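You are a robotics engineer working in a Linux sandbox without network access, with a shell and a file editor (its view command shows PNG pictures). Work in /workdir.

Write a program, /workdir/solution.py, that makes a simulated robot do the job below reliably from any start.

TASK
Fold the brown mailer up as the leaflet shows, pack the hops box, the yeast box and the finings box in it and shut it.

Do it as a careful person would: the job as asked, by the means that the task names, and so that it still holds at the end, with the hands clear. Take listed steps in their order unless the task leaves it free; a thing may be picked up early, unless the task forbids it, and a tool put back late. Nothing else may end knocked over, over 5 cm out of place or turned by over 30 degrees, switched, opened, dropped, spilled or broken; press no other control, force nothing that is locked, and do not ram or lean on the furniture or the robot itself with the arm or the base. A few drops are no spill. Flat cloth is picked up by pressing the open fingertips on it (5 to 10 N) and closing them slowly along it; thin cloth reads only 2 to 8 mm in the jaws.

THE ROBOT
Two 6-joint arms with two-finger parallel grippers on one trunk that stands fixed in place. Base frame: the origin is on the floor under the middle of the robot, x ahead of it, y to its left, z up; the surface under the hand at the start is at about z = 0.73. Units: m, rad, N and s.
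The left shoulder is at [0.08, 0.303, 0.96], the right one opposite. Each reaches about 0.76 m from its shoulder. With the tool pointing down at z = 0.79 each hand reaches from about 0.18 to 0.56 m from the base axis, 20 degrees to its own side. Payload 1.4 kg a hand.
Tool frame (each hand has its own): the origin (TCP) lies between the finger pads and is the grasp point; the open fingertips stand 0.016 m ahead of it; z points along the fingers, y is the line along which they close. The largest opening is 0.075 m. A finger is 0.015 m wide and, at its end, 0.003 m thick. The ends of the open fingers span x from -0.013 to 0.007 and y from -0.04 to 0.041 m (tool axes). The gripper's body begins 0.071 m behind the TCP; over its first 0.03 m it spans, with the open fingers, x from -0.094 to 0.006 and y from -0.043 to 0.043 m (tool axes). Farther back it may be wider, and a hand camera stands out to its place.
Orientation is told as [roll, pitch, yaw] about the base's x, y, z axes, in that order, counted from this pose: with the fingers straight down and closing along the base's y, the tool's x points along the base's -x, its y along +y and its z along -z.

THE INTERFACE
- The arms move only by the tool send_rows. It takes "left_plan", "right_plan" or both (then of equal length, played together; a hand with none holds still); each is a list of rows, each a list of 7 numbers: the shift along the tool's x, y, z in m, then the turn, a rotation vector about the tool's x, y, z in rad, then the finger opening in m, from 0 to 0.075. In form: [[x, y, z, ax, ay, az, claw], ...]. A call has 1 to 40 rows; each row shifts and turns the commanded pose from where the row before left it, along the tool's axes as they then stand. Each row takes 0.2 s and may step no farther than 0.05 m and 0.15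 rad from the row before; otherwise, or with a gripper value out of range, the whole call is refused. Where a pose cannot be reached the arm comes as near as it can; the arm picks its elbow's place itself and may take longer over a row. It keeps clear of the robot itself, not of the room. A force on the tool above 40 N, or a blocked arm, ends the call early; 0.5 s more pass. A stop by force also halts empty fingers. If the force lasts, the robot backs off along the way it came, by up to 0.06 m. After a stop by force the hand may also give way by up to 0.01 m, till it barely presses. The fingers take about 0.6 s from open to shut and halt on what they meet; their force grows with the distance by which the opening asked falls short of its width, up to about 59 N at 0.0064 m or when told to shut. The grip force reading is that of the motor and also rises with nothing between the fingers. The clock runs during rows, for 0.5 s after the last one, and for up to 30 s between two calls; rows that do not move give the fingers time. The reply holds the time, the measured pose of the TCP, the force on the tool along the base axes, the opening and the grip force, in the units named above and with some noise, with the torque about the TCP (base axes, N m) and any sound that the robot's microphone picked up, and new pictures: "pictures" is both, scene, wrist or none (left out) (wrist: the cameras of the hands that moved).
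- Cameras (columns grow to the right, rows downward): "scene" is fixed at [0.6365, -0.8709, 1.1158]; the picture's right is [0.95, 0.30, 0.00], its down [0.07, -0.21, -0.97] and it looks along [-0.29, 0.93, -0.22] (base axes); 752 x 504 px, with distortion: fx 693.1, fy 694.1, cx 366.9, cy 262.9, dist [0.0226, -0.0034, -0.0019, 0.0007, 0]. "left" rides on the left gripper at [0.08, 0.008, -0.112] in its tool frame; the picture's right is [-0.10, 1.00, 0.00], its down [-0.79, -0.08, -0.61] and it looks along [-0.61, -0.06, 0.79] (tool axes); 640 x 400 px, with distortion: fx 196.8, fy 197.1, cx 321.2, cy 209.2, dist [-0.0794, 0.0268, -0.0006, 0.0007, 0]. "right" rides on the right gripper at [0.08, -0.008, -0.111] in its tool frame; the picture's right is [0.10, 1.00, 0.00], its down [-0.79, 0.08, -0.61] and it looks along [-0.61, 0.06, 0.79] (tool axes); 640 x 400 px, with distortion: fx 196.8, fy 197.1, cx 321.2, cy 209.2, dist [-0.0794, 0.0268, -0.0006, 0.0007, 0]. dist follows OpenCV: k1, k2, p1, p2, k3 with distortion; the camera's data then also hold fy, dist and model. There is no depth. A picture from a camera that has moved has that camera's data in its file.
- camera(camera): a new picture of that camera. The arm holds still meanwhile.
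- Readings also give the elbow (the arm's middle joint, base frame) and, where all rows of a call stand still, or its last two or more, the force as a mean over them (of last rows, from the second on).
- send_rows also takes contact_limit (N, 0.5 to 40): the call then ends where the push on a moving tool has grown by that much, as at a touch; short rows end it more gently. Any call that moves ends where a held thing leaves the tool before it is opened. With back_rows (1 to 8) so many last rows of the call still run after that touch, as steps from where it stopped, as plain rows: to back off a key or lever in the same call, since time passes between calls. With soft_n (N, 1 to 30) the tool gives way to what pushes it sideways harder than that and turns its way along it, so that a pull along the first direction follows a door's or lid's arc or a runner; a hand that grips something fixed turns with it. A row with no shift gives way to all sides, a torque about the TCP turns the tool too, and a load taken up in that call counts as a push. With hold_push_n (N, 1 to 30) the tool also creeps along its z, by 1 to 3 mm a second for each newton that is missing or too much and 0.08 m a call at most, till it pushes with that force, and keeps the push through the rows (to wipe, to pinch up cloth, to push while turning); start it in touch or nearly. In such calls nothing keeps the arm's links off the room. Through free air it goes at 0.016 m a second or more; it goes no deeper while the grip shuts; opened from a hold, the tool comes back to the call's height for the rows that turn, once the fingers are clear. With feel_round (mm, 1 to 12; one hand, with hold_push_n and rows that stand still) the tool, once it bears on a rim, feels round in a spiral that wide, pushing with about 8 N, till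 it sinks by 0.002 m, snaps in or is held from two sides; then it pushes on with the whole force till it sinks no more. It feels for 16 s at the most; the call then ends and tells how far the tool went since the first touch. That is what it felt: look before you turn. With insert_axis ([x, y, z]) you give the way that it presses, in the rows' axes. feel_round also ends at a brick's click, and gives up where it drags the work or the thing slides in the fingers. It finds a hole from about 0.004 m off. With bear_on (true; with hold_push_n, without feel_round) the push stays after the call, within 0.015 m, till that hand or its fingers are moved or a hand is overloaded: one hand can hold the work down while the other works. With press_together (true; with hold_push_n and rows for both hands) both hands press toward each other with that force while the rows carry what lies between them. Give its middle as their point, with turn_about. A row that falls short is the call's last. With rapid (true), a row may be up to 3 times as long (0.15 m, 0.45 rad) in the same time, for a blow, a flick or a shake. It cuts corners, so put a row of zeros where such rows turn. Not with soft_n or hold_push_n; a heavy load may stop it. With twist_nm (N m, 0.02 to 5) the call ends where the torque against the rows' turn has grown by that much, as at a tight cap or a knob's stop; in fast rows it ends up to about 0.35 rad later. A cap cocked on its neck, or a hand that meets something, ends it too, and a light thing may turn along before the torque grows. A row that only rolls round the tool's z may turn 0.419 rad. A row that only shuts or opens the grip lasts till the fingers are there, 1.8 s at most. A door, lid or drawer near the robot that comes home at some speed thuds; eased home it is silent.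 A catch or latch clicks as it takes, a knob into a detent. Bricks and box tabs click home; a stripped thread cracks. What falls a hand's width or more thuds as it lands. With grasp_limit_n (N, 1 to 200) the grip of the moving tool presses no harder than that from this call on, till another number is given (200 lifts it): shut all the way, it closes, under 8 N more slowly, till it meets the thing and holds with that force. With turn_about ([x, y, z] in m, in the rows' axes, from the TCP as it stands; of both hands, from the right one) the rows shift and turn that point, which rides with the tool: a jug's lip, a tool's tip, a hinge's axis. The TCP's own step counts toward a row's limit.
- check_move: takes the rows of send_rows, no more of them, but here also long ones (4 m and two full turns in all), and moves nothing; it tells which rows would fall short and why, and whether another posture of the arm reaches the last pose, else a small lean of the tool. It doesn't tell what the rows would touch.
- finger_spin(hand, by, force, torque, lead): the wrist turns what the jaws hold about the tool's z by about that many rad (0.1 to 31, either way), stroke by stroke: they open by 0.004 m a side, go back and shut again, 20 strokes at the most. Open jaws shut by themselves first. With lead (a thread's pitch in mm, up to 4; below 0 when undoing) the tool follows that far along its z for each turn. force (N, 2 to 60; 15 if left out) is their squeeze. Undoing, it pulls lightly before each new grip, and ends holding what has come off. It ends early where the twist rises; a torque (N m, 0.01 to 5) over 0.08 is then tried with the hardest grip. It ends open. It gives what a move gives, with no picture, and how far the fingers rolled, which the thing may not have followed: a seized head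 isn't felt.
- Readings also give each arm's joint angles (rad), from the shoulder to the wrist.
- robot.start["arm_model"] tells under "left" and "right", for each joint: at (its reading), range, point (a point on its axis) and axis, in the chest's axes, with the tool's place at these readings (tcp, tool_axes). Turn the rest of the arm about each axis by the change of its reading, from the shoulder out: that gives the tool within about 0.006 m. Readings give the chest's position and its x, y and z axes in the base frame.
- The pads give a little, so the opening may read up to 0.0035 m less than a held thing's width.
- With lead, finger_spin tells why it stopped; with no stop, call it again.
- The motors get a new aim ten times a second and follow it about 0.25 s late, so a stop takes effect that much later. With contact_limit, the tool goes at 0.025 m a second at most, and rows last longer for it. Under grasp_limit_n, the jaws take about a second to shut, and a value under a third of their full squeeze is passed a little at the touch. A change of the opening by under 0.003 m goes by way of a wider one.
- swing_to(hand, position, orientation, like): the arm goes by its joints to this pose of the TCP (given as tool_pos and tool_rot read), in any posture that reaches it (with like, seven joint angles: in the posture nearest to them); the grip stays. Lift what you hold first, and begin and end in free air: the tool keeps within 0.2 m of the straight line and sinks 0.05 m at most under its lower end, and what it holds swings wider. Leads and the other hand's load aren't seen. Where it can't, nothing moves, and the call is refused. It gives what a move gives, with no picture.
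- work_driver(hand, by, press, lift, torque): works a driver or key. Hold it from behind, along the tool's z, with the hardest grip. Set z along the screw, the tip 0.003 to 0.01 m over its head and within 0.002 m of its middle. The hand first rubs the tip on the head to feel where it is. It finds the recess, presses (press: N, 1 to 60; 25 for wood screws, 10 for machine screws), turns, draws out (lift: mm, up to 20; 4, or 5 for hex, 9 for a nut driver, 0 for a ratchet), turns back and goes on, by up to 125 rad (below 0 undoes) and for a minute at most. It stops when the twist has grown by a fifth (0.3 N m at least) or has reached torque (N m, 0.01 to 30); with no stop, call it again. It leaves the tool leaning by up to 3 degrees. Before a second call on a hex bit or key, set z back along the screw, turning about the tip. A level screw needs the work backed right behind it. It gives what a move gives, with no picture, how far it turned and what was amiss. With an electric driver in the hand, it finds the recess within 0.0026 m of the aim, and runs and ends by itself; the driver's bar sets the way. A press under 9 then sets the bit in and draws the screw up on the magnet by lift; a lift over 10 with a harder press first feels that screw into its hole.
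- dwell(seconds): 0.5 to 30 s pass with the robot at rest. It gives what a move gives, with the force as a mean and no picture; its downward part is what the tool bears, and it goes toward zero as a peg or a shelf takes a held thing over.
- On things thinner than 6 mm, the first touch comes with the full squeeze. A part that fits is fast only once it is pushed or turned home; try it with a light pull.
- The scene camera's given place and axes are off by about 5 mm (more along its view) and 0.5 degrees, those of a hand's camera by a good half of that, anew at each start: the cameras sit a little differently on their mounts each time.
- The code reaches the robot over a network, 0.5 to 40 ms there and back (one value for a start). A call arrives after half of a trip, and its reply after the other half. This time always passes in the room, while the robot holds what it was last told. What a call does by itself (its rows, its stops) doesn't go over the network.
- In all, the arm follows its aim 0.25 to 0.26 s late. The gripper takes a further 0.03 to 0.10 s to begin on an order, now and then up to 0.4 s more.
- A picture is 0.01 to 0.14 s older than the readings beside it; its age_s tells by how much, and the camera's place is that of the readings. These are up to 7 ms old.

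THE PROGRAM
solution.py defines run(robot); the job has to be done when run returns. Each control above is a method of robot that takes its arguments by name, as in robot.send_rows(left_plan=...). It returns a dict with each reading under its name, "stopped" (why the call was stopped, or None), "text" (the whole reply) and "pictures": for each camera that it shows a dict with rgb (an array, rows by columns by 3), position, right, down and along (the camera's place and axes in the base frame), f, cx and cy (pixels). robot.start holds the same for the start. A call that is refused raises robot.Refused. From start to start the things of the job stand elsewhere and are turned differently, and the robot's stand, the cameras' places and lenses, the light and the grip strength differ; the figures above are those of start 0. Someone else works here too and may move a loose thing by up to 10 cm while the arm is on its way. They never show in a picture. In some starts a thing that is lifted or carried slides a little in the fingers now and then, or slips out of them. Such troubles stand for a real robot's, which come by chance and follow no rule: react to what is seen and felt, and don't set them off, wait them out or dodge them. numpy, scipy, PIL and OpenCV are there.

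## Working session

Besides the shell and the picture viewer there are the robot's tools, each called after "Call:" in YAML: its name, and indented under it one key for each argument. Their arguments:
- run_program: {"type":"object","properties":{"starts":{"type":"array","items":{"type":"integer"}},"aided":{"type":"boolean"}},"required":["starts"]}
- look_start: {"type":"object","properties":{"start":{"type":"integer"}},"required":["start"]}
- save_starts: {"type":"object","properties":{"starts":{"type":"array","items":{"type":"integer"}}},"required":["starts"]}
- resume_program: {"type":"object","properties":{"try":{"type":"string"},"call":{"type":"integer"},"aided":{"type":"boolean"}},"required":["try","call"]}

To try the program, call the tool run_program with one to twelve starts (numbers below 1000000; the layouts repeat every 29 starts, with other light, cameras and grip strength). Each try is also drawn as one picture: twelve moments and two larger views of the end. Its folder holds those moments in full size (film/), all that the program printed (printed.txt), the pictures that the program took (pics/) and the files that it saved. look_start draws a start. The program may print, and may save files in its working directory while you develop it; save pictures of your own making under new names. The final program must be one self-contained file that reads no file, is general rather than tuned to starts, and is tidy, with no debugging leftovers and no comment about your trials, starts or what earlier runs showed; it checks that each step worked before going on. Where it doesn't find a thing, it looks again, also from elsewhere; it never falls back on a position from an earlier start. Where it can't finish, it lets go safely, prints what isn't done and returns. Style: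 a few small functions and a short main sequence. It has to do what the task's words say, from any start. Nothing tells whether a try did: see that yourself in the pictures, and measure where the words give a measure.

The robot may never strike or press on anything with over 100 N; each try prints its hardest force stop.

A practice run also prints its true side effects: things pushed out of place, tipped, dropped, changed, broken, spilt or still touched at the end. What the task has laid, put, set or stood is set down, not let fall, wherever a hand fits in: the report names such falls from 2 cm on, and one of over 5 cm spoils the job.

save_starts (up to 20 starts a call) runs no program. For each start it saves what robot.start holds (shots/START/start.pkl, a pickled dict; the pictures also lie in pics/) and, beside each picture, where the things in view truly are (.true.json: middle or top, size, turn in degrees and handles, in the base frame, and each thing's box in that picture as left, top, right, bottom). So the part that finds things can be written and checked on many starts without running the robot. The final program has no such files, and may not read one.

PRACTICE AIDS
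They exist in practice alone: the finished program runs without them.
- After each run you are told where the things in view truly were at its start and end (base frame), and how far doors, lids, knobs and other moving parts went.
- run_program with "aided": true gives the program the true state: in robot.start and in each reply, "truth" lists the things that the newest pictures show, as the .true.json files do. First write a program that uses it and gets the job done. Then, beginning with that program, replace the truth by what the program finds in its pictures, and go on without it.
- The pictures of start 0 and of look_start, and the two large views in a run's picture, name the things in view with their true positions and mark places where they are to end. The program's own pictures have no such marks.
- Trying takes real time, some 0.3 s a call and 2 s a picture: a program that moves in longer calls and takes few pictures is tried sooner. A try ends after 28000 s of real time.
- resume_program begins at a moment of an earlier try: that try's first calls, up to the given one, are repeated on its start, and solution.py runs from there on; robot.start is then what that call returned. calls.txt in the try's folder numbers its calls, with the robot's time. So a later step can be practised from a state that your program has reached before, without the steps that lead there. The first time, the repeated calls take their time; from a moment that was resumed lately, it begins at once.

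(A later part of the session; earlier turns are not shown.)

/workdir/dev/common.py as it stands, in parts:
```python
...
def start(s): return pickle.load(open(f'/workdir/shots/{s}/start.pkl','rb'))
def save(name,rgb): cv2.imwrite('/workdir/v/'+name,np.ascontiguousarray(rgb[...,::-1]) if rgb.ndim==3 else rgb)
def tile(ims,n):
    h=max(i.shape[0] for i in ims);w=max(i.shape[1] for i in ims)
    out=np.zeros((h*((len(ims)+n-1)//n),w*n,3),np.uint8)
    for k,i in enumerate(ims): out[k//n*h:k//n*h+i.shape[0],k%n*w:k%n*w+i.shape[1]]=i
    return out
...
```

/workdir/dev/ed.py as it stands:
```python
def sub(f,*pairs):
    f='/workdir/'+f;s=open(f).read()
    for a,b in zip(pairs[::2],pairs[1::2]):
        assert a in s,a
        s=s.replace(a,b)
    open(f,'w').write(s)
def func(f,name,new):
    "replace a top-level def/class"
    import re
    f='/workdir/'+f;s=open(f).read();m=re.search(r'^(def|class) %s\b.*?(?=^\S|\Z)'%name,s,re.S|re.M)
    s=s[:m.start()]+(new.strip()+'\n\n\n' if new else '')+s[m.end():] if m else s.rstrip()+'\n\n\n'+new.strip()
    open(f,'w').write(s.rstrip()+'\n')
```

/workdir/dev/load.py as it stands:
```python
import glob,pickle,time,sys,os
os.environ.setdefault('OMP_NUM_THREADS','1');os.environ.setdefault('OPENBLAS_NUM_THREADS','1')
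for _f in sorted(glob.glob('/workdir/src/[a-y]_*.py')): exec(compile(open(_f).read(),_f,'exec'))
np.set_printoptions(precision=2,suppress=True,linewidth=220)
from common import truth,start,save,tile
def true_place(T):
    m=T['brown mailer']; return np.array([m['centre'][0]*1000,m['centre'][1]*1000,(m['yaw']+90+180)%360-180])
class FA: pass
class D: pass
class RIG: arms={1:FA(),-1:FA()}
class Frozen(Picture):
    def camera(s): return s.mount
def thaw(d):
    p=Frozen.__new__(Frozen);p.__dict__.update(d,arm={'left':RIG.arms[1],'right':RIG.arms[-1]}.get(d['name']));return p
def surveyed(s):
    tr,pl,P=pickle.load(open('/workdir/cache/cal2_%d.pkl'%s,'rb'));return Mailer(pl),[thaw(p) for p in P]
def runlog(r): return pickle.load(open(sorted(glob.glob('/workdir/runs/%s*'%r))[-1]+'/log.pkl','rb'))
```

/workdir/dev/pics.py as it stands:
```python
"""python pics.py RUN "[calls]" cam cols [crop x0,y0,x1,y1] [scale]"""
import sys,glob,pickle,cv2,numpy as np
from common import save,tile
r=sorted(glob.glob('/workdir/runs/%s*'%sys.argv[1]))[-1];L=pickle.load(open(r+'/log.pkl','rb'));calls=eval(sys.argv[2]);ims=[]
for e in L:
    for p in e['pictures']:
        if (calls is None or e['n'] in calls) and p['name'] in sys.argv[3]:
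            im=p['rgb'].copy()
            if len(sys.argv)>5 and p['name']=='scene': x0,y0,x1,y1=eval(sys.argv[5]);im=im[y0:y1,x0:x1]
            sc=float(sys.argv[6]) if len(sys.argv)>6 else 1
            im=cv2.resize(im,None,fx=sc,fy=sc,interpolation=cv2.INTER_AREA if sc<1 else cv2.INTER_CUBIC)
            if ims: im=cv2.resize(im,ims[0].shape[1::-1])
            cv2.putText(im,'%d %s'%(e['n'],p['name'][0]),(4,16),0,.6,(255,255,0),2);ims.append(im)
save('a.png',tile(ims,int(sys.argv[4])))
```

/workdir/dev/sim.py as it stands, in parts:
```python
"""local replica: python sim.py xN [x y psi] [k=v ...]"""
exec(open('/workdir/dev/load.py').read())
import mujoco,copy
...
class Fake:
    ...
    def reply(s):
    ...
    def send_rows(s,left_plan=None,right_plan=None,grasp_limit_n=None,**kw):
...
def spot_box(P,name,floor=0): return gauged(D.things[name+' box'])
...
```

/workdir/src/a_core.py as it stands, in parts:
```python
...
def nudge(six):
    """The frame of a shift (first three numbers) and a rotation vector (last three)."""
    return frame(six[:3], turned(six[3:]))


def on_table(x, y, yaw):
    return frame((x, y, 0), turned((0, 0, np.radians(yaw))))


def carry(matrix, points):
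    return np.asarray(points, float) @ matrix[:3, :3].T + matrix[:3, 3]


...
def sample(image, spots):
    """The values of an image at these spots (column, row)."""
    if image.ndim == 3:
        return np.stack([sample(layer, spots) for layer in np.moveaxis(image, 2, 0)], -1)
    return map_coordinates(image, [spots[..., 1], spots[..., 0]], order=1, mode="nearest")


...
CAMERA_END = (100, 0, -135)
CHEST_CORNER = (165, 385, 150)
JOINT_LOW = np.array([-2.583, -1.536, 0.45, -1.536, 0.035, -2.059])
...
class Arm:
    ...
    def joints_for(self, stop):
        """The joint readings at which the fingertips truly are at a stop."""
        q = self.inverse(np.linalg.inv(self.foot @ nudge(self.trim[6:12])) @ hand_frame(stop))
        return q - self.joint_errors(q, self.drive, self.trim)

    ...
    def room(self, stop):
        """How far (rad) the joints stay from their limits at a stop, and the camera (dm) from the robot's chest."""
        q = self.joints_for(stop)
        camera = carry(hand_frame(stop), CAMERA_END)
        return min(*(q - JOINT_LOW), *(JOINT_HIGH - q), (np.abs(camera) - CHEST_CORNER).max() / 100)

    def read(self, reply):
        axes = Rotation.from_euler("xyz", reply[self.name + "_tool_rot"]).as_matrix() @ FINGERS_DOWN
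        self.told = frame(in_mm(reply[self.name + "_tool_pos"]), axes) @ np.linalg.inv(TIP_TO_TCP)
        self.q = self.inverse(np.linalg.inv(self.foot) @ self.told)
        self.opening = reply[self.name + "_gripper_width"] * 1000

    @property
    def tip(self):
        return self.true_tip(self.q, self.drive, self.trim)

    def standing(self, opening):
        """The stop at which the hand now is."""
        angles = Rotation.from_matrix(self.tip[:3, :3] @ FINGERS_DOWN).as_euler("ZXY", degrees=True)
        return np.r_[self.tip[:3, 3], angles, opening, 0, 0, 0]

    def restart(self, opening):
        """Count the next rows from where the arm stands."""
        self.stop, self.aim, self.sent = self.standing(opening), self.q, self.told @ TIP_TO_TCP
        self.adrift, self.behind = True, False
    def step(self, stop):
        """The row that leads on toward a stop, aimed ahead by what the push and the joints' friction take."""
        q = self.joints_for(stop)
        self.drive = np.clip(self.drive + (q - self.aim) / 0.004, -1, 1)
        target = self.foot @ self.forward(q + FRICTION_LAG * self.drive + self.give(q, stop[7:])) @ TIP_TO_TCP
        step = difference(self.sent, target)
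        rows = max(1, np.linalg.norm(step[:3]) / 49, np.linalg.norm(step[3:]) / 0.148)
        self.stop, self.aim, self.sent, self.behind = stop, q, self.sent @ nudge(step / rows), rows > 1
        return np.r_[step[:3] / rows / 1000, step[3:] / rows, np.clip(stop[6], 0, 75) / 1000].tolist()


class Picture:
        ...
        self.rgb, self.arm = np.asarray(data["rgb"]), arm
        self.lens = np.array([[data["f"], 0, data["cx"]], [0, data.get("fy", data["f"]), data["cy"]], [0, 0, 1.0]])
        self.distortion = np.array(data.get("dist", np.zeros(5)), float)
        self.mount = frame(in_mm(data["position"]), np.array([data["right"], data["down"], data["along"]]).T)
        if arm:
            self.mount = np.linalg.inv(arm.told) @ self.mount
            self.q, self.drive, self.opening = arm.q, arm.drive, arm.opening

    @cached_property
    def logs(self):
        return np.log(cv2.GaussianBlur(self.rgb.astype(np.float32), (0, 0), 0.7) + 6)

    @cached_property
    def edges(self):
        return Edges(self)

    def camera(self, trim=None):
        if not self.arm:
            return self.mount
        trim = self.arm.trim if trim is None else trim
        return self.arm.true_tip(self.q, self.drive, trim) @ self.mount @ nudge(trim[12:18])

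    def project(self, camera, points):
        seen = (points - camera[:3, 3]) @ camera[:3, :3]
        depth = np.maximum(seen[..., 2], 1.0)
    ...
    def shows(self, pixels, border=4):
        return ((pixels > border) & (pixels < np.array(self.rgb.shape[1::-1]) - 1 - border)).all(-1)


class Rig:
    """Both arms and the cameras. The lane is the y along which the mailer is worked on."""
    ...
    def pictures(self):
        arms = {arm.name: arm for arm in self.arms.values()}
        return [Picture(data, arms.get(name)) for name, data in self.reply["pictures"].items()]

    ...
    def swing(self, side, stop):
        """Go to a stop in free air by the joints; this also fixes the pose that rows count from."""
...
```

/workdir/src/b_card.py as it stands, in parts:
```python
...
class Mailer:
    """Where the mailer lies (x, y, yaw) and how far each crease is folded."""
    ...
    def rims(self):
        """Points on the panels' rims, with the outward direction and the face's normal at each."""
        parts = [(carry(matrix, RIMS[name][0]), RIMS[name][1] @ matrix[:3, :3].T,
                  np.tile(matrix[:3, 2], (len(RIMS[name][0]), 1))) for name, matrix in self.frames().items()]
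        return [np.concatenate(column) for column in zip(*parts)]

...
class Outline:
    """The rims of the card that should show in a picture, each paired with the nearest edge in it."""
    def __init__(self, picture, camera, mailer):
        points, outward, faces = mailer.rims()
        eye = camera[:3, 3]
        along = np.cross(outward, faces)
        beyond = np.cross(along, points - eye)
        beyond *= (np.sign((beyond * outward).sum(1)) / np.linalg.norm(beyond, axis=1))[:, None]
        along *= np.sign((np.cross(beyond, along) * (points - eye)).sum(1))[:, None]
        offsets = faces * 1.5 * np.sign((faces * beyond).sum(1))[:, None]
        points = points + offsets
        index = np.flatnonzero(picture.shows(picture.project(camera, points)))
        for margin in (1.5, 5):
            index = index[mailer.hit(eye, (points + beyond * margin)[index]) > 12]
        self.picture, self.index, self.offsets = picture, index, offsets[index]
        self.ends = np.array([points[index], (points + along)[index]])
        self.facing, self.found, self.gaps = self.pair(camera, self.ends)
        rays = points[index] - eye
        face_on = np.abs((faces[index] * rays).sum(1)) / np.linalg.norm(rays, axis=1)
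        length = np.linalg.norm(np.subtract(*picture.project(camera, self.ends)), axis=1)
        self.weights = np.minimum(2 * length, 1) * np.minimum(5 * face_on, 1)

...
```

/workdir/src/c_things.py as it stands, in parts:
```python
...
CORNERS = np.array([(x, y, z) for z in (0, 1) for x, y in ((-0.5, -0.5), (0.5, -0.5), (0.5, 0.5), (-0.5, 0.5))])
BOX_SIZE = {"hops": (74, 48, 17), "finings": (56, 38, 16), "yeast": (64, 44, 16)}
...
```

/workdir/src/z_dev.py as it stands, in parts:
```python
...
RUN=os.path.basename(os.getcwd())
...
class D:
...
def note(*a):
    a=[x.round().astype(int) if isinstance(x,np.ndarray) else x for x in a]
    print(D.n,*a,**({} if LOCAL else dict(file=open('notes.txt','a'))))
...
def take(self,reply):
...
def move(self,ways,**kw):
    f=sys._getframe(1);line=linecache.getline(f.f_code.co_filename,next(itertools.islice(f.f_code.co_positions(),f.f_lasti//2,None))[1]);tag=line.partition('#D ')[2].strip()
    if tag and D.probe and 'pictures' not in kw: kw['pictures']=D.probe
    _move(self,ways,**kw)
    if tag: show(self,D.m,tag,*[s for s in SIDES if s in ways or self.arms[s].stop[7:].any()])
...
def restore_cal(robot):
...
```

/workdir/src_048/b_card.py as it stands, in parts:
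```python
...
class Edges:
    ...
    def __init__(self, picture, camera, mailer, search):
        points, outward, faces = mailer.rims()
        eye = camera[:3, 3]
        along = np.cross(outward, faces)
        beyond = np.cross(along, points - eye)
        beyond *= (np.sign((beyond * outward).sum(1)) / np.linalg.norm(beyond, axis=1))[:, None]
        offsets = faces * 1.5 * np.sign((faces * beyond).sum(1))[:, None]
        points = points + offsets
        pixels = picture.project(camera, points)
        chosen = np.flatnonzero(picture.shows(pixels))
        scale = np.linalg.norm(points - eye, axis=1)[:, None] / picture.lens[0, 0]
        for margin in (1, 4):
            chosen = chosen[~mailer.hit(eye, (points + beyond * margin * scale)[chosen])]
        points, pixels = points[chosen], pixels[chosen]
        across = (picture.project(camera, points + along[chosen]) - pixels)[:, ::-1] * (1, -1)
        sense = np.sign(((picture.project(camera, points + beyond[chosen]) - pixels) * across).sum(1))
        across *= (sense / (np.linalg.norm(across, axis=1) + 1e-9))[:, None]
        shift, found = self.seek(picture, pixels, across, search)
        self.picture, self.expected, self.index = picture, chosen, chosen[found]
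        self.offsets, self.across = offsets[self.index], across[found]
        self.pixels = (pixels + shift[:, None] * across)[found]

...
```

```bash
cd /workdir/dev; cat ../runs/063*/notes.txt; python - <<'E'
exec(open('load.py').read())
ims=[];m=surveyed(17)[0]
for e in runlog('063'):
    for p in e['pictures']:
        p=thaw(p)
        if p.name!='right': continue
        im=p.rgb.copy();print(e['n'],p.mount[:3,3],p.mount[:3,2])
        for q in p.project(p.mount,np.r_[carry(on_table(700,-303,107),CORNERS*BOX_SIZE['finings']),m.rims()[0]]): cv2.circle(im,tuple(int(c) for c in np.clip(q,-9,999)),1,(0,0,255),-1)
        ims.append(im[:250,120:560])
save('a.png',tile(ims,3))
E
for f in ../runs/063*/pics/*right.json; do python -c "
import json;d=json.load(open('$f'));print(d['position'],d['along'],d['age_s'])"; done
```

```text
2 [ 537.297  -169.3967  160.051 ] [ 0.6576 -0.621  -0.4267]
4 [ 518.179  -258.243   170.1502] [ 0.8968  0.0366 -0.441 ]
6 [ 538.4359 -166.9212  166.5105] [ 0.6431 -0.6381 -0.4234]
8 [ 507.4459 -162.6153  197.4466] [ 0.6444 -0.6373 -0.4227]
10 [ 541.4716 -432.69    164.315 ] [ 0.5826  0.6926 -0.4254]
[0.532, -0.167, 0.8911] [0.6714, -0.6195, -0.4068] 0.038
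[0.5252, -0.1666, 0.8893] [0.6448, -0.63, -0.433] 0.02
[0.5085, -0.2581, 0.901] [0.8795, 0.0248, -0.4753] 0.019
[0.526, -0.163, 0.8953] [0.6304, -0.6469, -0.4291] 0.018
[0.4958, -0.159, 0.9265] [0.6329, -0.646, -0.4268] 0.03
[0.5348, -0.432, 0.8955] [0.5609, 0.6878, -0.4608] 0.036cat: '../runs/063*/notes.txt': No such file or directory
```

View /workdir/v/a.png

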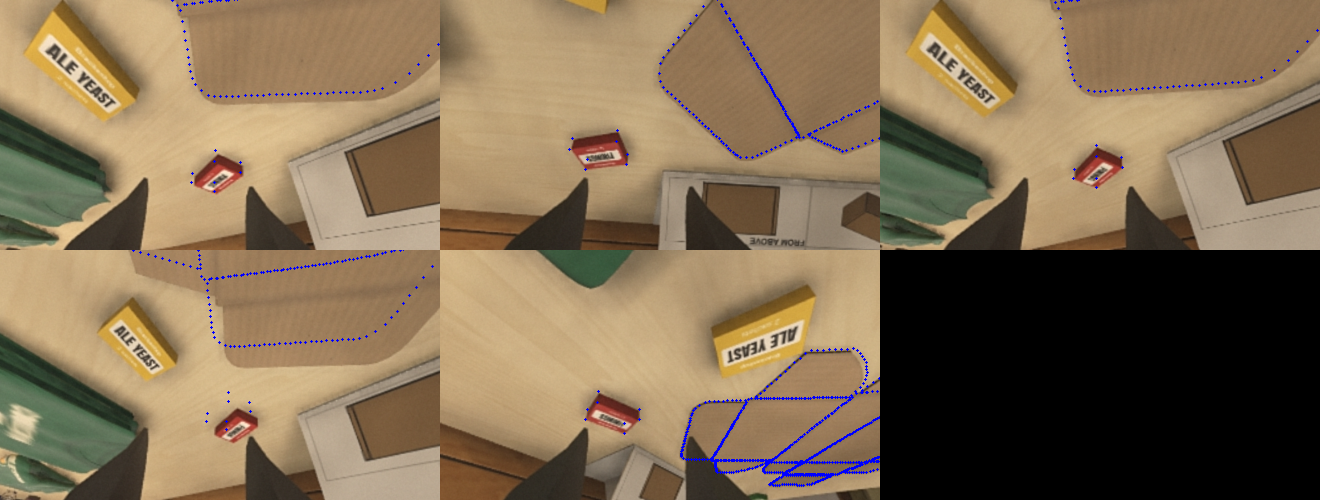

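```bash
cd /workdir; cat > dev/x24.py <<'E'
def trial(robot):
    rig,m,Q,_=restore_cal(robot);a=rig.arms[-1];np.set_printoptions(precision=3)
    def see():
        rig.take(robot.send_rows(right_plan=[[0,0,0,0,0,0,0.075]],pictures='wrist'));spot_box(rig.pictures(),'finings')
        note(str(a.q),a.tip[:3,3],[(f[0].round().tolist(),round(float(f[1]),1)) for f in D.fits[1:]],rig.reply['right_ft_force'],rig.reply['t'])
    rig.swing(-1,np.r_[540,-256,120,-47,0,-28,75,0,0,0])
    for st in ((600,-256,120,-47,0,-28),(635,-256,94,-47,0,-28),(600,-256,120,-47,0,-28),(650,-256,94,0,0,-28),(700,-303,50,-47,0,-50)):
        note(st);rig.move({-1:[np.r_[st,75,0,0,0]]})
        for k in range(4): see()
E
./mk x24
```

```text
(no output)
```

Call:
resume_program:
  try: "061_start17"
  call: 17

```text
start 17: the program ran to its end; ended at 85 s after 26 calls; force stops 0; side effects: none; picture: runs/064_start17/film.png
truly, at the start (base frame, m): brown mailer middle [0.393, -0.004, 0.731], turned -126.0 degrees; hops box middle [0.641, 0.252, 0.738], turned 26.0 degrees; brown mailer inside top [0.396, -0.007, 0.733], turned -126.0 degrees; yeast box middle [0.52, -0.299, 0.738], turned -11.0 degrees; finings box middle [0.686, -0.301, 0.738], turned -73.0 degrees; brown mailer front wall middle [0.315, 0.052, 0.731], turned to 0.0 degrees (shut 90.0, open 0.0); brown mailer right inner wall middle [0.271, -0.173, 0.731], turned to 0.0 degrees (shut 90.0, open 0.0); brown mailer right back ear middle [0.398, -0.159, 0.731], turned to 0.0 degrees (shut 90.0, open 0.0); brown mailer right wall top middle [0.293, -0.143, 0.731], turned to 0.0 degrees (shut 90.0, open 0.0); brown mailer right outer wall middle [0.315, -0.112, 0.731], turned to 0.0 degrees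 (shut 90.0, open 0.0); brown mailer left front ear middle [0.388, 0.15, 0.731], turned to -0.0 degrees (shut 90.0, open 0.0); brown mailer right lid wing middle [0.482, -0.208, 0.731], turned to 0.0 degrees (shut 90.0, open 0.0); brown mailer left outer wall middle [0.471, 0.104, 0.731], turned to 0.0 degrees (shut 90.0, open 0.0); brown mailer right front ear middle [0.244, -0.048, 0.731], turned to -0.0 degrees (shut 90.0, open 0.0); brown mailer left wall top middle [0.493, 0.134, 0.731], turned to 0.0 degrees (shut 90.0, open 0.0); brown mailer back wall middle [0.471, -0.061, 0.731], turned to -0.0 degrees (shut 90.0, open 0.0)
truly, at the end (base frame, m): brown mailer middle [0.393, -0.004, 0.731], turned -126.0 degrees; hops box middle [0.641, 0.252, 0.738], turned 26.0 degrees; brown mailer inside top [0.396, -0.007, 0.733], turned -126.0 degrees; yeast box middle [0.52, -0.299, 0.738], turned -11.0 degrees; finings box middle [0.686, -0.301, 0.738], turned -73.0 degrees; brown mailer tuck flap middle [0.621, -0.169, 0.731], turned to -0.0 degrees (shut 90.0, open 0.0); brown mailer right lid wing middle [0.482, -0.208, 0.731], turned to 0.0 degrees (shut 90.0, open 0.0); brown mailer lid middle [0.547, -0.116, 0.731], turned to -0.0 degrees (shut 90.0, open 0.0); brown mailer left front ear middle [0.388, 0.15, 0.731], turned to -0.0 degrees (shut 90.0, open 0.0); brown mailer left lid wing middle [0.614, -0.025, 0.731], turned to 0.0 degrees (shut 90.0, open 0.0); leaflet middle [0.805, -0.008, 0.863], turned -88.0 degrees; brown mailer left inner wall middle [0.515, 0.164, 0.731], turned to 0.0 degrees (shut 90.0, open 0.0); brown mailer left wall top middle [0.493, 0.134, 0.731], turned to 0.0 degrees (shut 90.0, open 0.0); brown mailer right back ear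 middle [0.398, -0.159, 0.731], turned to 0.0 degrees (shut 90.0, open 0.0); brown mailer back wall middle [0.471, -0.061, 0.731], turned to -0.0 degrees (shut 90.0, open 0.0); brown mailer left outer wall middle [0.471, 0.104, 0.731], turned to 0.0 degrees (shut 90.0, open 0.0)
truly, parts that move: brown mailer front wall turns from 90 (shut) to 0 (open) degrees: 0 at the start, 0 to 0 on the way, 0 at the end; brown mailer right inner wall turns from 90 (shut) to 0 (open) degrees: 0 at the start, 0 to 0 on the way, 0 at the end; brown mailer right back ear turns from 90 (shut) to 0 (open) degrees: 0 at the start, 0 to 0 on the way, 0 at the end; brown mailer right wall top turns from 90 (shut) to 0 (open) degrees: 0 at the start, 0 to 0 on the way, 0 at the end; brown mailer right outer wall turns from 90 (shut) to 0 (open) degrees: 0 at the start, 0 to 0 on the way, 0 at the end; brown mailer left front ear turns from 90 (shut) to 0 (open) degrees: -0 at the start, -0 to -0 on the way, -0 at the end; brown mailer right lid wing turns from 90 (shut) to 0 (open) degrees: 0 at the start, 0 to 0 on the way, 0 at the end; brown mailer left outer wall turns from 90 (shut) to 0 (open) degrees: 0 at the start, 0 to 0 on the way, 0 at the end
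```

```bash
cd /workdir; ./nt 064
```

```text
1 (600, -256, 120, -47, 0, -28)
3 [0.166 0.99 0.834 1.069 1.998 0.911] [ 600 -256 120] [([700.0, -305.0, 107.0], 1.1)] [-11.5, -2.6, -0.5] 64.7
4 [0.166 0.99 0.834 1.069 1.998 0.911] [ 600 -256 120] [([700.0, -305.0, 107.0], 1.1)] [-11.0, -2.2, -0.8] 65.5
5 [0.166 0.99 0.834 1.069 1.998 0.911] [ 600 -256 120] [([700.0, -305.0, 107.0], 1.0)] [-9.6, -3.0, -1.1] 66.2
6 [0.166 0.99 0.834 1.069 1.998 0.911] [ 600 -256 120] [([700.0, -305.0, 107.0], 1.1)] [-9.9, -1.7, -0.8] 66.9
6 (635, -256, 94, -47, 0, -28)
8 [0.154 1.312 0.32 1.278 1.987 0.9 ] [ 627 -257 90] [([644.0, -279.0, 92.0], 8.6)] [3.5, 1.2, -1.9] 68.6
9 [0.154 1.3 0.345 1.259 1.988 0.9 ] [ 628 -257 90] [([682.0, -298.0, 107.0], 1.7)] [3.8, 1.4, -1.7] 69.3
10 [0.154 1.312 0.325 1.273 1.987 0.9 ] [ 627 -257 89] [([705.0, -307.0, 107.0], 0.9)] [4.1, 0.7, -2.2] 70.0
11 [0.154 1.311 0.327 1.272 1.987 0.9 ] [ 627 -257 89] [([705.0, -307.0, 107.0], 0.9)] [5.1, 0.7, -1.2] 70.8
11 (600, -256, 120, -47, 0, -28)
13 [0.166 0.98 0.848 1.041 1.989 0.916] [ 604 -256 122] [([806.0, -333.0, 96.0], 4.9)] [-9.8, -3.0, -0.8] 72.4
14 [0.166 0.98 0.847 1.048 1.988 0.916] [ 603 -256 122] [([736.0, -314.0, 107.0], 1.0)] [-9.8, -1.9, -1.1] 73.2
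15 [0.167 0.98 0.842 1.048 1.99 0.915] [ 604 -256 123] [([698.0, -304.0, 108.0], 1.1)] [-9.7, -3.1, -1.2] 73.9
16 [0.167 0.981 0.841 1.049 1.99 0.915] [ 604 -256 123] [([698.0, -304.0, 108.0], 1.0)] [-10.3, -2.2, -1.5] 74.6
16 (650, -256, 94, 0, 0, -28)
18 [0.091 1.118 0.715 0.856 1.633 0.069] [ 651 -256 95] [([700.0, -303.0, 106.0], 0.9)] [-13.1, -0.2, 0.4] 77.3
19 [0.091 1.118 0.714 0.857 1.633 0.069] [ 651 -256 95] [([700.0, -303.0, 106.0], 0.9)] [-12.6, 0.0, -0.1] 78.0
20 [0.091 1.118 0.714 0.857 1.633 0.069] [ 651 -256 95] [([700.0, -303.0, 106.0], 0.9)] [-11.3, -1.3, -0.2] 78.8
21 [0.091 1.118 0.714 0.856 1.633 0.069] [ 651 -256 95] [([700.0, -303.0, 107.0], 0.9)] [-10.8, -1.4, 0.0] 79.5
21 (700, -303, 50, -47, 0, -50)
23 [0.152 1.326 0.607 0.642 2.272 0.744] [ 702 -303 53] [([701.0, -305.0, 108.0], 0.5)] [-0.9, -0.1, 2.8] 82.7
24 [0.152 1.324 0.613 0.637 2.271 0.741] [ 702 -303 53] [([701.0, -305.0, 108.0], 0.5)] [-1.0, -1.0, 2.2] 83.5
25 [0.152 1.325 0.611 0.639 2.272 0.742] [ 702 -303 53] [([701.0, -305.0, 108.0], 0.5)] [-1.3, -0.8, 2.3] 84.2
26 [0.152 1.325 0.61 0.64 2.271 0.742] [ 702 -303 52] [([701.0, -305.0, 108.0], 0.5)] [-2.0, -0.6, 2.0] 84.9
```

```bash
cd /workdir/dev; python - <<'E'
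from ed import *
sub('src/a_core.py','''        q = self.joints_for(stop)
        self.drive = np.clip(self.drive + (q - self.aim) / 0.004, -1, 1)
''','''        turn = self.joints_for(stop) - self.aim
        haste = max(1, np.abs(turn).max() / 0.16)
        q, self.drive = self.aim + turn / haste, np.clip(self.drive + turn / 0.004, -1, 1)
''',"self.sent @ nudge(step / rows), rows > 1","self.sent @ nudge(step / rows), haste * rows > 1")
E
cd ..; sed -i 's/range(4): see/range(2): see/' dev/x24.py; ./mk x24
```

```text
(no output)
```

Call:
resume_program:
  try: "061_start17"
  call: 17

```text
start 17: the program ran to its end; ended at 79 s after 16 calls; force stops 0; side effects: none; picture: runs/065_start17/film.png
truly, at the start (base frame, m): brown mailer middle [0.393, -0.004, 0.731], turned -126.0 degrees; hops box middle [0.641, 0.252, 0.738], turned 26.0 degrees; brown mailer inside top [0.396, -0.007, 0.733], turned -126.0 degrees; yeast box middle [0.52, -0.299, 0.738], turned -11.0 degrees; finings box middle [0.686, -0.301, 0.738], turned -73.0 degrees; brown mailer front wall middle [0.315, 0.052, 0.731], turned to 0.0 degrees (shut 90.0, open 0.0); brown mailer right inner wall middle [0.271, -0.173, 0.731], turned to 0.0 degrees (shut 90.0, open 0.0); brown mailer right back ear middle [0.398, -0.159, 0.731], turned to 0.0 degrees (shut 90.0, open 0.0); brown mailer right wall top middle [0.293, -0.143, 0.731], turned to 0.0 degrees (shut 90.0, open 0.0); brown mailer right outer wall middle [0.315, -0.112, 0.731], turned to 0.0 degrees (shut 90.0, open 0.0); brown mailer left front ear middle [0.388, 0.15, 0.731], turned to -0.0 degrees (shut 90.0, open 0.0); brown mailer right lid wing middle [0.482, -0.208, 0.731], turned to 0.0 degrees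 (shut 90.0, open 0.0); brown mailer left outer wall middle [0.471, 0.104, 0.731], turned to 0.0 degrees (shut 90.0, open 0.0); brown mailer right front ear middle [0.244, -0.048, 0.731], turned to -0.0 degrees (shut 90.0, open 0.0); brown mailer left wall top middle [0.493, 0.134, 0.731], turned to 0.0 degrees (shut 90.0, open 0.0); brown mailer back wall middle [0.471, -0.061, 0.731], turned to -0.0 degrees (shut 90.0, open 0.0)
truly, at the end (base frame, m): brown mailer middle [0.393, -0.004, 0.731], turned -126.0 degrees; hops box middle [0.641, 0.252, 0.738], turned 26.0 degrees; brown mailer inside top [0.396, -0.007, 0.733], turned -126.0 degrees; yeast box middle [0.52, -0.299, 0.738], turned -11.0 degrees; finings box middle [0.686, -0.301, 0.738], turned -73.0 degrees; brown mailer tuck flap middle [0.621, -0.169, 0.731], turned to -0.0 degrees (shut 90.0, open 0.0); brown mailer right lid wing middle [0.482, -0.208, 0.731], turned to 0.0 degrees (shut 90.0, open 0.0); brown mailer lid middle [0.547, -0.116, 0.731], turned to -0.0 degrees (shut 90.0, open 0.0); brown mailer left front ear middle [0.388, 0.15, 0.731], turned to -0.0 degrees (shut 90.0, open 0.0); brown mailer left lid wing middle [0.614, -0.025, 0.731], turned to 0.0 degrees (shut 90.0, open 0.0); leaflet middle [0.805, -0.008, 0.863], turned -88.0 degrees; brown mailer left inner wall middle [0.515, 0.164, 0.731], turned to 0.0 degrees (shut 90.0, open 0.0); brown mailer left wall top middle [0.493, 0.134, 0.731], turned to 0.0 degrees (shut 90.0, open 0.0); brown mailer right back ear middle [0.398, -0.159, 0.731], turned to 0.0 degrees (shut 90.0, open 0.0); brown mailer back wall middle [0.471, -0.061, 0.731], turned to -0.0 degrees (shut 90.0, open 0.0); brown mailer left outer wall middle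 [0.471, 0.104, 0.731], turned to 0.0 degrees (shut 90.0, open 0.0)
truly, parts that move: brown mailer front wall turns from 90 (shut) to 0 (open) degrees: 0 at the start, 0 to 0 on the way, 0 at the end; brown mailer right inner wall turns from 90 (shut) to 0 (open) degrees: 0 at the start, 0 to 0 on the way, 0 at the end; brown mailer right back ear turns from 90 (shut) to 0 (open) degrees: 0 at the start, 0 to 0 on the way, 0 at the end; brown mailer right wall top turns from 90 (shut) to 0 (open) degrees: 0 at the start, 0 to 0 on the way, 0 at the end; brown mailer right outer wall turns from 90 (shut) to 0 (open) degrees: 0 at the start, 0 to 0 on the way, 0 at the end; brown mailer left front ear turns from 90 (shut) to 0 (open) degrees: -0 at the start, -0 to -0 on the way, -0 at the end; brown mailer right lid wing turns from 90 (shut) to 0 (open) degrees: 0 at the start, 0 to 0 on the way, 0 at the end; brown mailer left outer wall turns from 90 (shut) to 0 (open) degrees: 0 at the start, 0 to 0 on the way, 0 at the end
```

```bash
cd /workdir; ./nt 065
```

```text
1 (600, -256, 120, -47, 0, -28)
3 [0.164 0.987 0.84 1.064 1.991 0.912] [ 600 -256 120] [([700.0, -305.0, 107.0], 1.1)] [-11.7, -2.6, -0.5] 65.2
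4 [0.164 0.988 0.839 1.064 1.991 0.912] [ 600 -256 120] [([700.0, -305.0, 108.0], 1.1)] [-10.5, -2.0, -2.0] 66.0
4 (635, -256, 94, -47, 0, -28)
6 [0.154 1.31 0.325 1.271 1.99 0.901] [ 628 -257 90] [([672.0, -294.0, 102.0], 3.0)] [3.6, 0.8, -1.5] 68.2
7 [0.154 1.328 0.291 1.292 1.99 0.901] [ 627 -257 89] [([705.0, -306.0, 107.0], 0.9)] [4.6, 1.7, -1.0] 68.9
7 (600, -256, 120, -47, 0, -28)
9 [0.169 0.981 0.85 1.049 1.99 0.918] [ 602 -255 120] [([758.0, -321.0, 106.0], 1.4)] [-7.6, -1.5, -0.5] 71.2
10 [0.169 0.98 0.846 1.049 1.99 0.918] [ 603 -254 122] [([700.0, -305.0, 107.0], 1.1)] [-7.3, -2.5, -0.9] 71.9
10 (650, -256, 94, 0, 0, -28)
12 [0.093 1.115 0.719 0.856 1.636 0.071] [ 650 -255 95] [([700.0, -303.0, 107.0], 0.9)] [-11.1, 0.0, -0.4] 74.5
13 [0.093 1.115 0.719 0.856 1.636 0.071] [ 650 -255 95] [([700.0, -303.0, 107.0], 0.9)] [-10.2, 0.3, 0.0] 75.3
13 (700, -303, 50, -47, 0, -50)
15 [0.154 1.315 0.633 0.623 2.275 0.739] [ 701 -303 53] [([701.0, -305.0, 108.0], 0.5)] [-0.7, -1.0, 2.2] 78.5
16 [0.154 1.318 0.627 0.628 2.276 0.741] [ 701 -303 53] [([701.0, -305.0, 108.0], 0.5)] [-1.8, -1.4, 2.7] 79.2
```

```bash
cd /workdir; ./nt 061_start12 | sed -n '/^14[5-9]/,$p'; cd dev; python - <<'E'
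exec(open('load.py').read())
print([(e['n'],''.join(p['name'][0] for p in e['pictures'])) for e in runlog('061_start12') if e['n']>190 and e['pictures']])
E
```

```text
145 hops [608 217 -8] err [-9 3 1] [620 215 5 -9 0 -25 72]
150 set l e[-1 -1 1] w47 F9 g26 m [0 1 0] FR=87 BA=90 LI=-11 lt=81 li=98 rt=80
153 look t500 0.76 [367 1 0] err [0 0 0] BA 87 LI -4(+7) FR 87
154 hops [366 52 -1] err [1 1 0] [367 1 0]
155 finings [ 269 -358 141] err [-3 -1 -1] [ 271 -357 5 -54 0 -25 75]
157 # right hand out of reach, row 1 (row 1: the arm would meet the robot's body; short by 0.004 m and 0.0 rad)
158 # right hand out of reach, row 1 (row 1: the arm would meet the robot's body; short by 0.005 m and 0.017 rad)
160 finings [ 270 -357 142] err [-2 -1 -1] [ 269 -358 5 -55 0 -25 75]
164 # right hand out of reach, row 9 (row 9: the arm would meet the other arm; short by 0.008 m and 0.017 rad) / the right forearm leant on something,
165 # right hand out of reach, row 1 (row 1: the arm would meet the other arm; short by 0.007 m and 0.017 rad) / the right forearm leant on something,
165 set r e[0 0 0] w39 F8 g26 m [0 0 0] FR=87 BA=90 LI=-11 lt=81 rt=80 ri=99
166 # right hand out of reach, row 1 (row 1: the arm would meet the other arm; short by 0.016 m and 0.017 rad) / the right forearm leant on something,
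167 # right hand out of reach, row 1 (row 1: the arm would meet the other arm; short by 0.035 m and 0.052 rad) / the right forearm leant on something,
168 # the right forearm leant on something, up to 5 N
169 look t537 0.76 [367 1 0] BA 86 LI -5 FR 86
170 finings None err None [367 1 0]
175 finings [ 383 -178 6] err [-2 -2 2] [ 331 -178 5 6 0 -25 62]
177 finings [ 383 -178 5] err [-1 -1 1] [ 383 -178 5 6 0 -25 62]
182 set r e[-1 -1 1] w37 F3 g22 m [1 0 1] FR=87 BA=90 LI=-11 li=98 rt=80 ri=99
185 look t576 0.77 [368 0 1] err [0 0 0] BA 86 LI -4(+7) FR 87
186 finings [359 -55 1] err [ 1 -1 0] [368 0 1]
187 yeast [ 543 -268 58] err [-2 -2 -1] [ 544 -267 5 58 0 -25 68]
192 set r e[-2 -1 0] w43 F5 g26 m [0 0 0] FR=87 BA=90 LI=-11 lt=81 li=98 rt=80 ri=99
195 look t607 0.75 [368 1 1] err [0 1 0] BA 86 LI -3(+8) FR 87
196 yeast [362 -3 2] err [3 0 0] [368 1 1]
198 wings pinched r e[ 0 0 -1] w2 F6 g54 m [ 1 -1 0] LI=-9 lt=81 li=98 lw=11 rt=80 ri=99 rw=10
199 turned r e[-2 -3 -2] w2 F8 g54 m [-2 1 0] LI=3 lt=81 li=98 lw=94 rt=80 ri=99 rw=93
200 lowered r e[ 0 -2 -2] w2 F6 g54 m [-1 0 1] LI=40 lt=81 li=98 lw=94 rt=80 ri=99 rw=95
203 look t637 0.76 [377 0 0] err [ 0 -1 0] BA 90 LI 16 FR 87 lw 77 rw 77
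205 wing held r e[-2 -2 -5] w64 F4 g16 m [-16 12 -8] FR=87 BA=91 LI=14 lt=81 lw=72 rt=80 ri=99 rw=73
207 tuck l e[-5 -1 13] w74 F26 g0 r e[-2 -3 -7] w62 F5 g16 m [-16 11 -7] FR=87 BA=91 LI=16 lt=82 lw=73 rt=82 ri=97 rw=73
208 tuck l e[11 -1 8] w75 F15 g0 r e[ 0 -4 -7] w62 F1 g16 m [-14 11 -8] FR=87 BA=90 LI=16 TU=-4 lt=82 lw=73 rt=83 ri=96 rw=73
209 tuck l e[44 -7 30] w54 F26 g4 r e[ 1 -5 -7] w62 F3 g17 m [ -8 10 -11] FR=87 BA=90 LI=16 TU=-18 lt=82 lw=74 rt=84 ri=96 rw=71
210 # stopped in row 2 (left hand): the force on the tool passed its limit at 44 N 
210 interrupted shut_lid
214 look t667 0.72 [381 10 -15] BA 91 LI 14 FR 87 TU -5
216 wing held r e[ 4 -4 -8] w50 F3 g0 m [-21 7 -7] FR=87 BA=90 LI=16 TU=-6 lw=58 rw=44
217 # left hand out of reach, row 12 (row 12: joint 4 at its end (1 is at the shoulder); short by 0.012 m and 0.07 rad)
218 # left hand out of reach, row 1 (row 1: joint 4 at its end (1 is at the shoulder); short by 0.005 m and 0.035 rad)
218 tuck l e[0 0 0] w30 F2 g0 r e[ 4 -6 -12] w50 F1 g0 m [-10 10 -14] FR=87 BA=90 LI=15 TU=-7 lw=54 rw=41
219 tuck l e[-5 1 -6] w75 F5 g0 r e[ 4 -7 -14] w50 F1 g1 m [ -2 17 -22] FR=87 BA=90 LI=10 TU=-7 lw=53 rw=38
220 tuck l e[ 7 -3 0] w54 F7 g0 r e[ 4 -7 -13] w50 F1 g1 m [ -1 17 -22] FR=87 BA=90 LI=10 TU=-10 lw=53 rw=40
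221 tuck l e[16 -5 3] w37 F8 g0 r e[ 4 -7 -13] w50 F2 g1 m [ -2 21 -23] tilt 1 FR=87 BA=90 LI=7 TU=-9 lw=53 rw=40
224 alone l e[ 1 -3 -2] w39 F4 g0 r e[ 6 -1 3] w75 F4 g0 m [ 18 12 -11] FR=87 BA=90 LI=15 TU=-6 lw=53 rw=43
225 lid l e[-17 1 -12] w39 F4 g0 m [ 18 12 -11] FR=87 BA=90 LI=15 TU=-6 lw=53
226 lid l e[-2 -2 -6] w45 F5 g0 m [ 18 12 -11] FR=87 BA=90 LI=15 lw=53
227 pressed l e[ 0 -1 -3] w70 F3 g0 m [ 18 12 -11] FR=87 BA=90 LI=15 lw=53
229 free l e[ 2 -2 -4] w70 F3 g0 m [ 18 12 -11] FR=87 LI=15 TU=-6 lw=53 rw=43
231 look t719 0.77 [402 14 -27] BA 88 LI 97 FR 88 TU 82
232 # right hand out of reach, row 22 (row 22: joint 4 at its end (1 is at the shoulder); short by 0.003 m and 0.07 rad)
233 # right hand out of reach, row 1 (row 1: joint 4 at its end (1 is at the shoulder); short by 0.003 m and 0.105 rad)
234 wing held r e[ -5 -9 -19] w53 F3 g0 m [-64 49 -18] FR=87 BA=90 LI=16 TU=-5 lw=53 rw=44
235 # left hand out of reach, row 12 (row 12: joint 4 at its end (1 is at the shoulder); short by 0.009 m and 0.052 rad)
236 # left hand out of reach, row 1 (row 1: joint 4 at its end (1 is at the shoulder); short by 0.008 m and 0.087 rad)
236 tuck l e[0 0 0] w30 F9 g0 r e[ -7 -11 -23] w50 F3 g0 m [-50 49 -24] FR=87 BA=90 LI=10 TU=-6 lw=53 rw=44
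237 tuck l e[-4 -1 -6] w75 F6 g0 r e[ -7 -11 -23] w50 F4 g0 m [-49 48 -24] tilt 13 FR=87 BA=90 LI=10 TU=-7 lw=53 rw=44
238 tuck l e[ 9 -1 -1] w54 F7 g0 r e[ -7 -11 -23] w50 F4 g0 m [-47 47 -24] tilt 15 FR=87 BA=90 LI=11 TU=-7 lw=53 rw=44
239 tuck l e[17 -2 3] w37 F9 g0 r e[ -7 -11 -23] w50 F2 g0 m [-46 47 -24] tilt 18 FR=87 BA=90 LI=11 TU=-7 lw=53 rw=44
242 alone l e[ 0 -3 -2] w39 F2 g0 r e[ 0 -1 -1] w75 F5 g0 m [-2 16 -2] FR=87 BA=90 LI=10 TU=-6 lw=53 rw=46
243 lid l e[-16 -3 -11] w39 F5 g0 m [-2 16 -2] FR=87 BA=90 LI=15 TU=-6 lw=53 rw=46
244 lid l e[-6 -2 -6] w45 F6 g0 m [-2 16 -2] FR=87 BA=90 LI=15 TU=-6 lw=53
245 # the left forearm leant on something, up to 22 N
245 pressed l e[29 -4 10] w70 F14 g1 m [-3 16 -2] tilt 6 FR=87 BA=90 LI=18 lw=52
246 # the left forearm leant on something, up to 22 N
247 # the left forearm leant on something, up to 21 N
247 free l e[ 3 -3 -2] w70 F4 g0 m [-1 15 -2] FR=87 BA=89 LI=16 TU=-5 lw=53 rw=45
250 look t779 0.78 [408 28 -29] BA 89 LI 96 FR 88 TU 82
[(192, 's'), (195, 'rl'), (196, 'rl'), (198, 's'), (199, 's'), (200, 's'), (203, 'rl'), (205, 's'), (207, 's'), (208, 's'), (209, 's'), (210, 's'), (213, 'rl'), (216, 's'), (218, 's'), (219, 's'), (220, 's'), (221, 's'), (224, 's'), (225, 's'), (226, 's'), (227, 's'), (229, 's'), (230, 'rl'), (234, 's'), (236, 's'), (237, 's'), (238, 's'), (239, 's'), (242, 's'), (243, 's'), (244, 's'), (245, 's'), (247, 's'), (248, 'rl')]
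```

```bash
cd /workdir/dev; cat > ov.py <<'E'
"""python ov.py RUN "[calls]" cols [scale]: wrist pictures with the tracked model"""
exec(open('load.py').read())
L=runlog(sys.argv[1]);ims=[];sc=float(sys.argv[4]) if len(sys.argv)>4 else 1
for i,e in enumerate(L):
    if e['n'] not in eval(sys.argv[2]): continue
    m=Mailer(*[x['m'] for x in L[i:] if 'm' in x][0])
    for p in map(thaw,e['pictures']):
        if not p.arm: continue
        im=p.rgb.copy();o=Outline(p,p.camera(),m)
        for q,g in zip(p.project(p.camera(),o.ends[0]),o.gaps): cv2.circle(im,tuple(int(round(c)) for c in q),1,(0,255,0) if g<2 else (0,0,255),-1)
        ims.append(cv2.resize(im,None,fx=sc,fy=sc,interpolation=cv2.INTER_AREA))
save('a.png',tile(ims,int(sys.argv[3])))
E
python pics.py 061_start12 "[198,200,205,207,209,210]" scene 3 "(150,60,600,420)" 1; cp ../v/a.png ../v/b.png; python ov.py 061_start12 "[203,230]" 2
```

```text
(no output)
```

View /workdir/v/a.png

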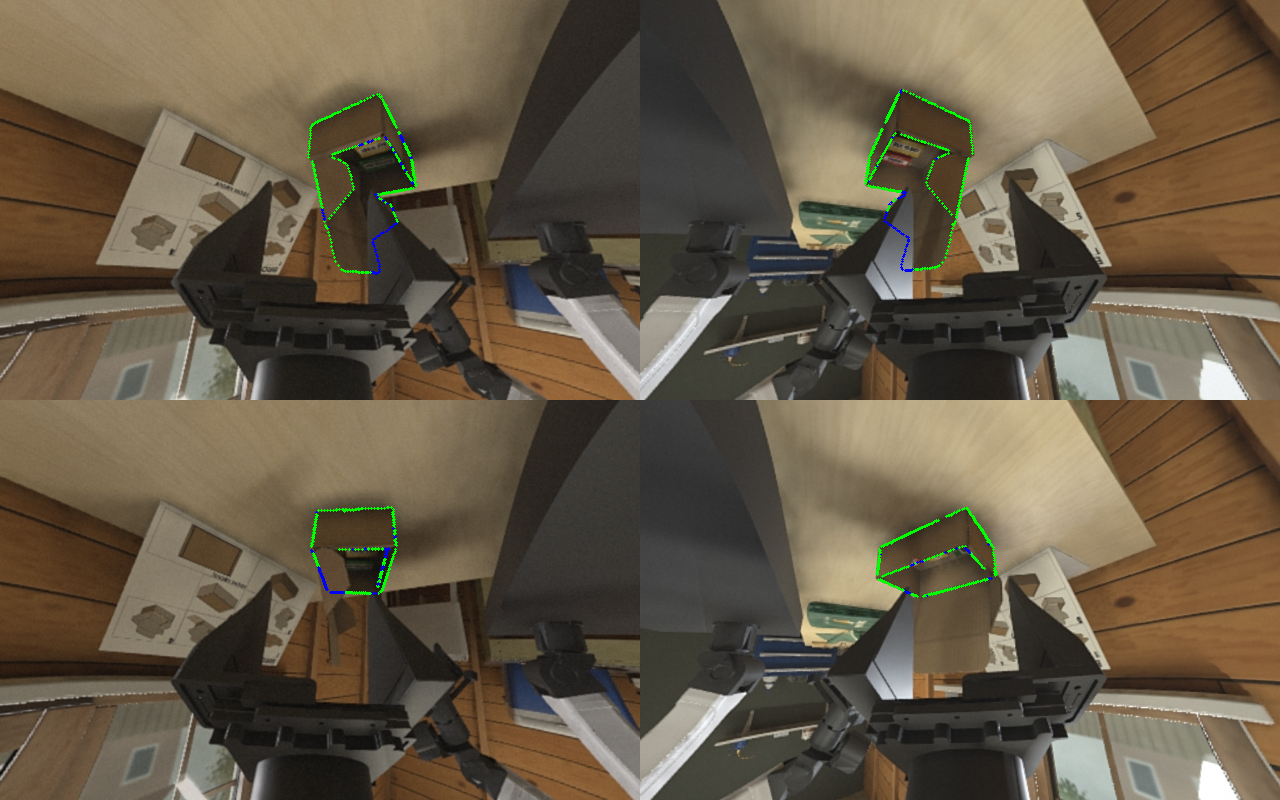

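View /workdir/v/b.png

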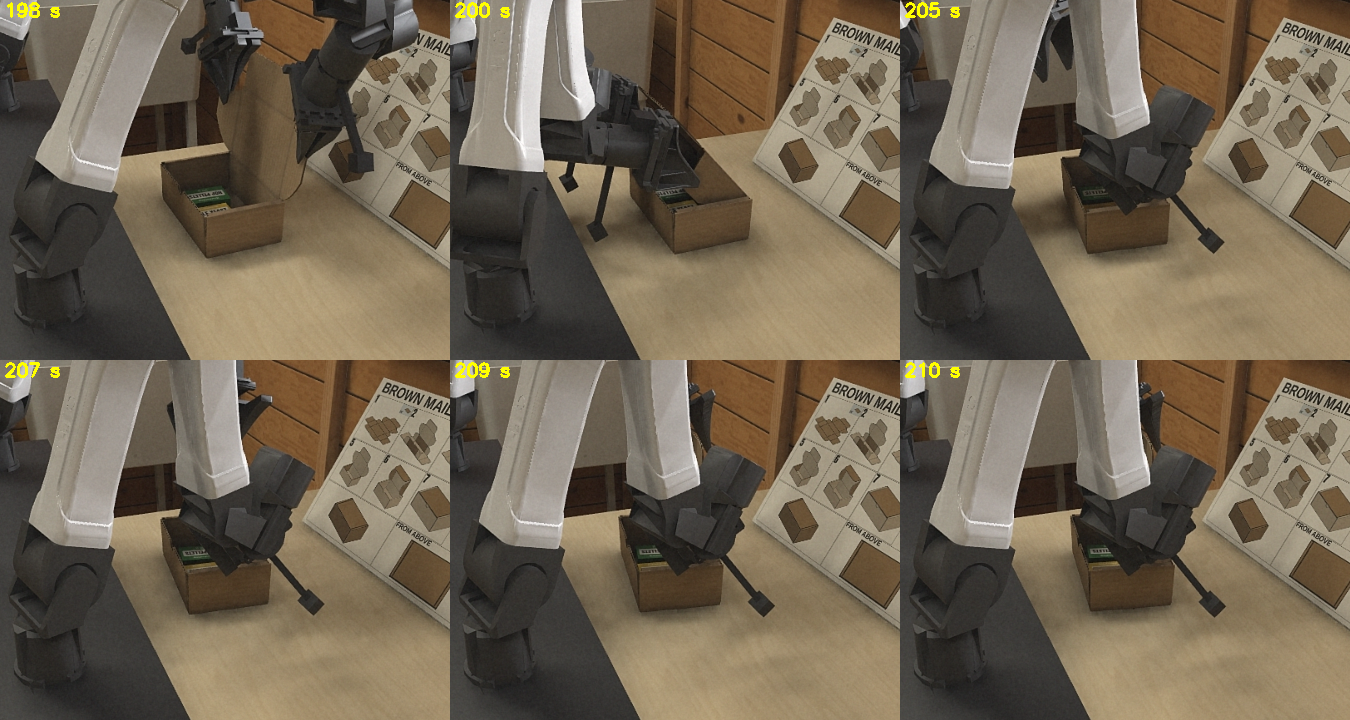

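```bash
cd /workdir/dev; python - <<'E'
from ed import *
sub('src/a_core.py','''    def camera(self, trim=None):''','''    @cached_property
    def hand_mask(self):
        """The pixels that the camera's own open hand covers."""
        mask = np.zeros(self.rgb.shape[:2], np.uint8)
        for part, side in product(HAND_PARTS, SIDES):
            cv2.fillConvexPoly(mask, cv2.convexHull(np.int32(self.project(self.mount, np.multiply(part, (1, side, 1))))), 1)
        return mask

    def camera(self, trim=None):''','''CHEST_CORNER =''','''HAND_PARTS = (((10, 38, 0), (0, 32, -60), (12, 50, -45), (10, 58, -70), (-20, 60, -87)),
              ((8, 0, -72), (8, 46, -72), (-10, 52, -140), (-10, 0, -140)))
CHEST_CORNER =''')
sub('src/b_card.py',"        index = np.flatnonzero(picture.shows(picture.project(camera, points)))\n","        pixels = picture.project(camera, points)\n        index = np.flatnonzero(picture.shows(pixels) > sample(picture.hand_mask, pixels))\n")
sub('dev/load.py',"def thaw(d):",'''    @property
    def hand_mask(s): return MASKS[s.name]
class _R: start=start(0)
MASKS={p.arm.name:p.hand_mask for p in Rig(_R).pictures() if p.arm}
def thaw(d):''')
E
python - <<'E'
exec(open('load.py').read())
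ims=[]
for r,n in (('061_start12',230),('061_start4',25)):
  for p in map(thaw,[e for e in runlog(r) if e['n']==n][0]['pictures']):
    im=np.uint8(np.clip(p.rgb*1.5,0,255));cv2.drawContours(im,cv2.findContours(p.hand_mask,0,1)[0],-1,(0,255,0),1);ims.append(im[160:,140:520])
save('a.png',tile(ims,4))
E
```

```text
(no output)
```

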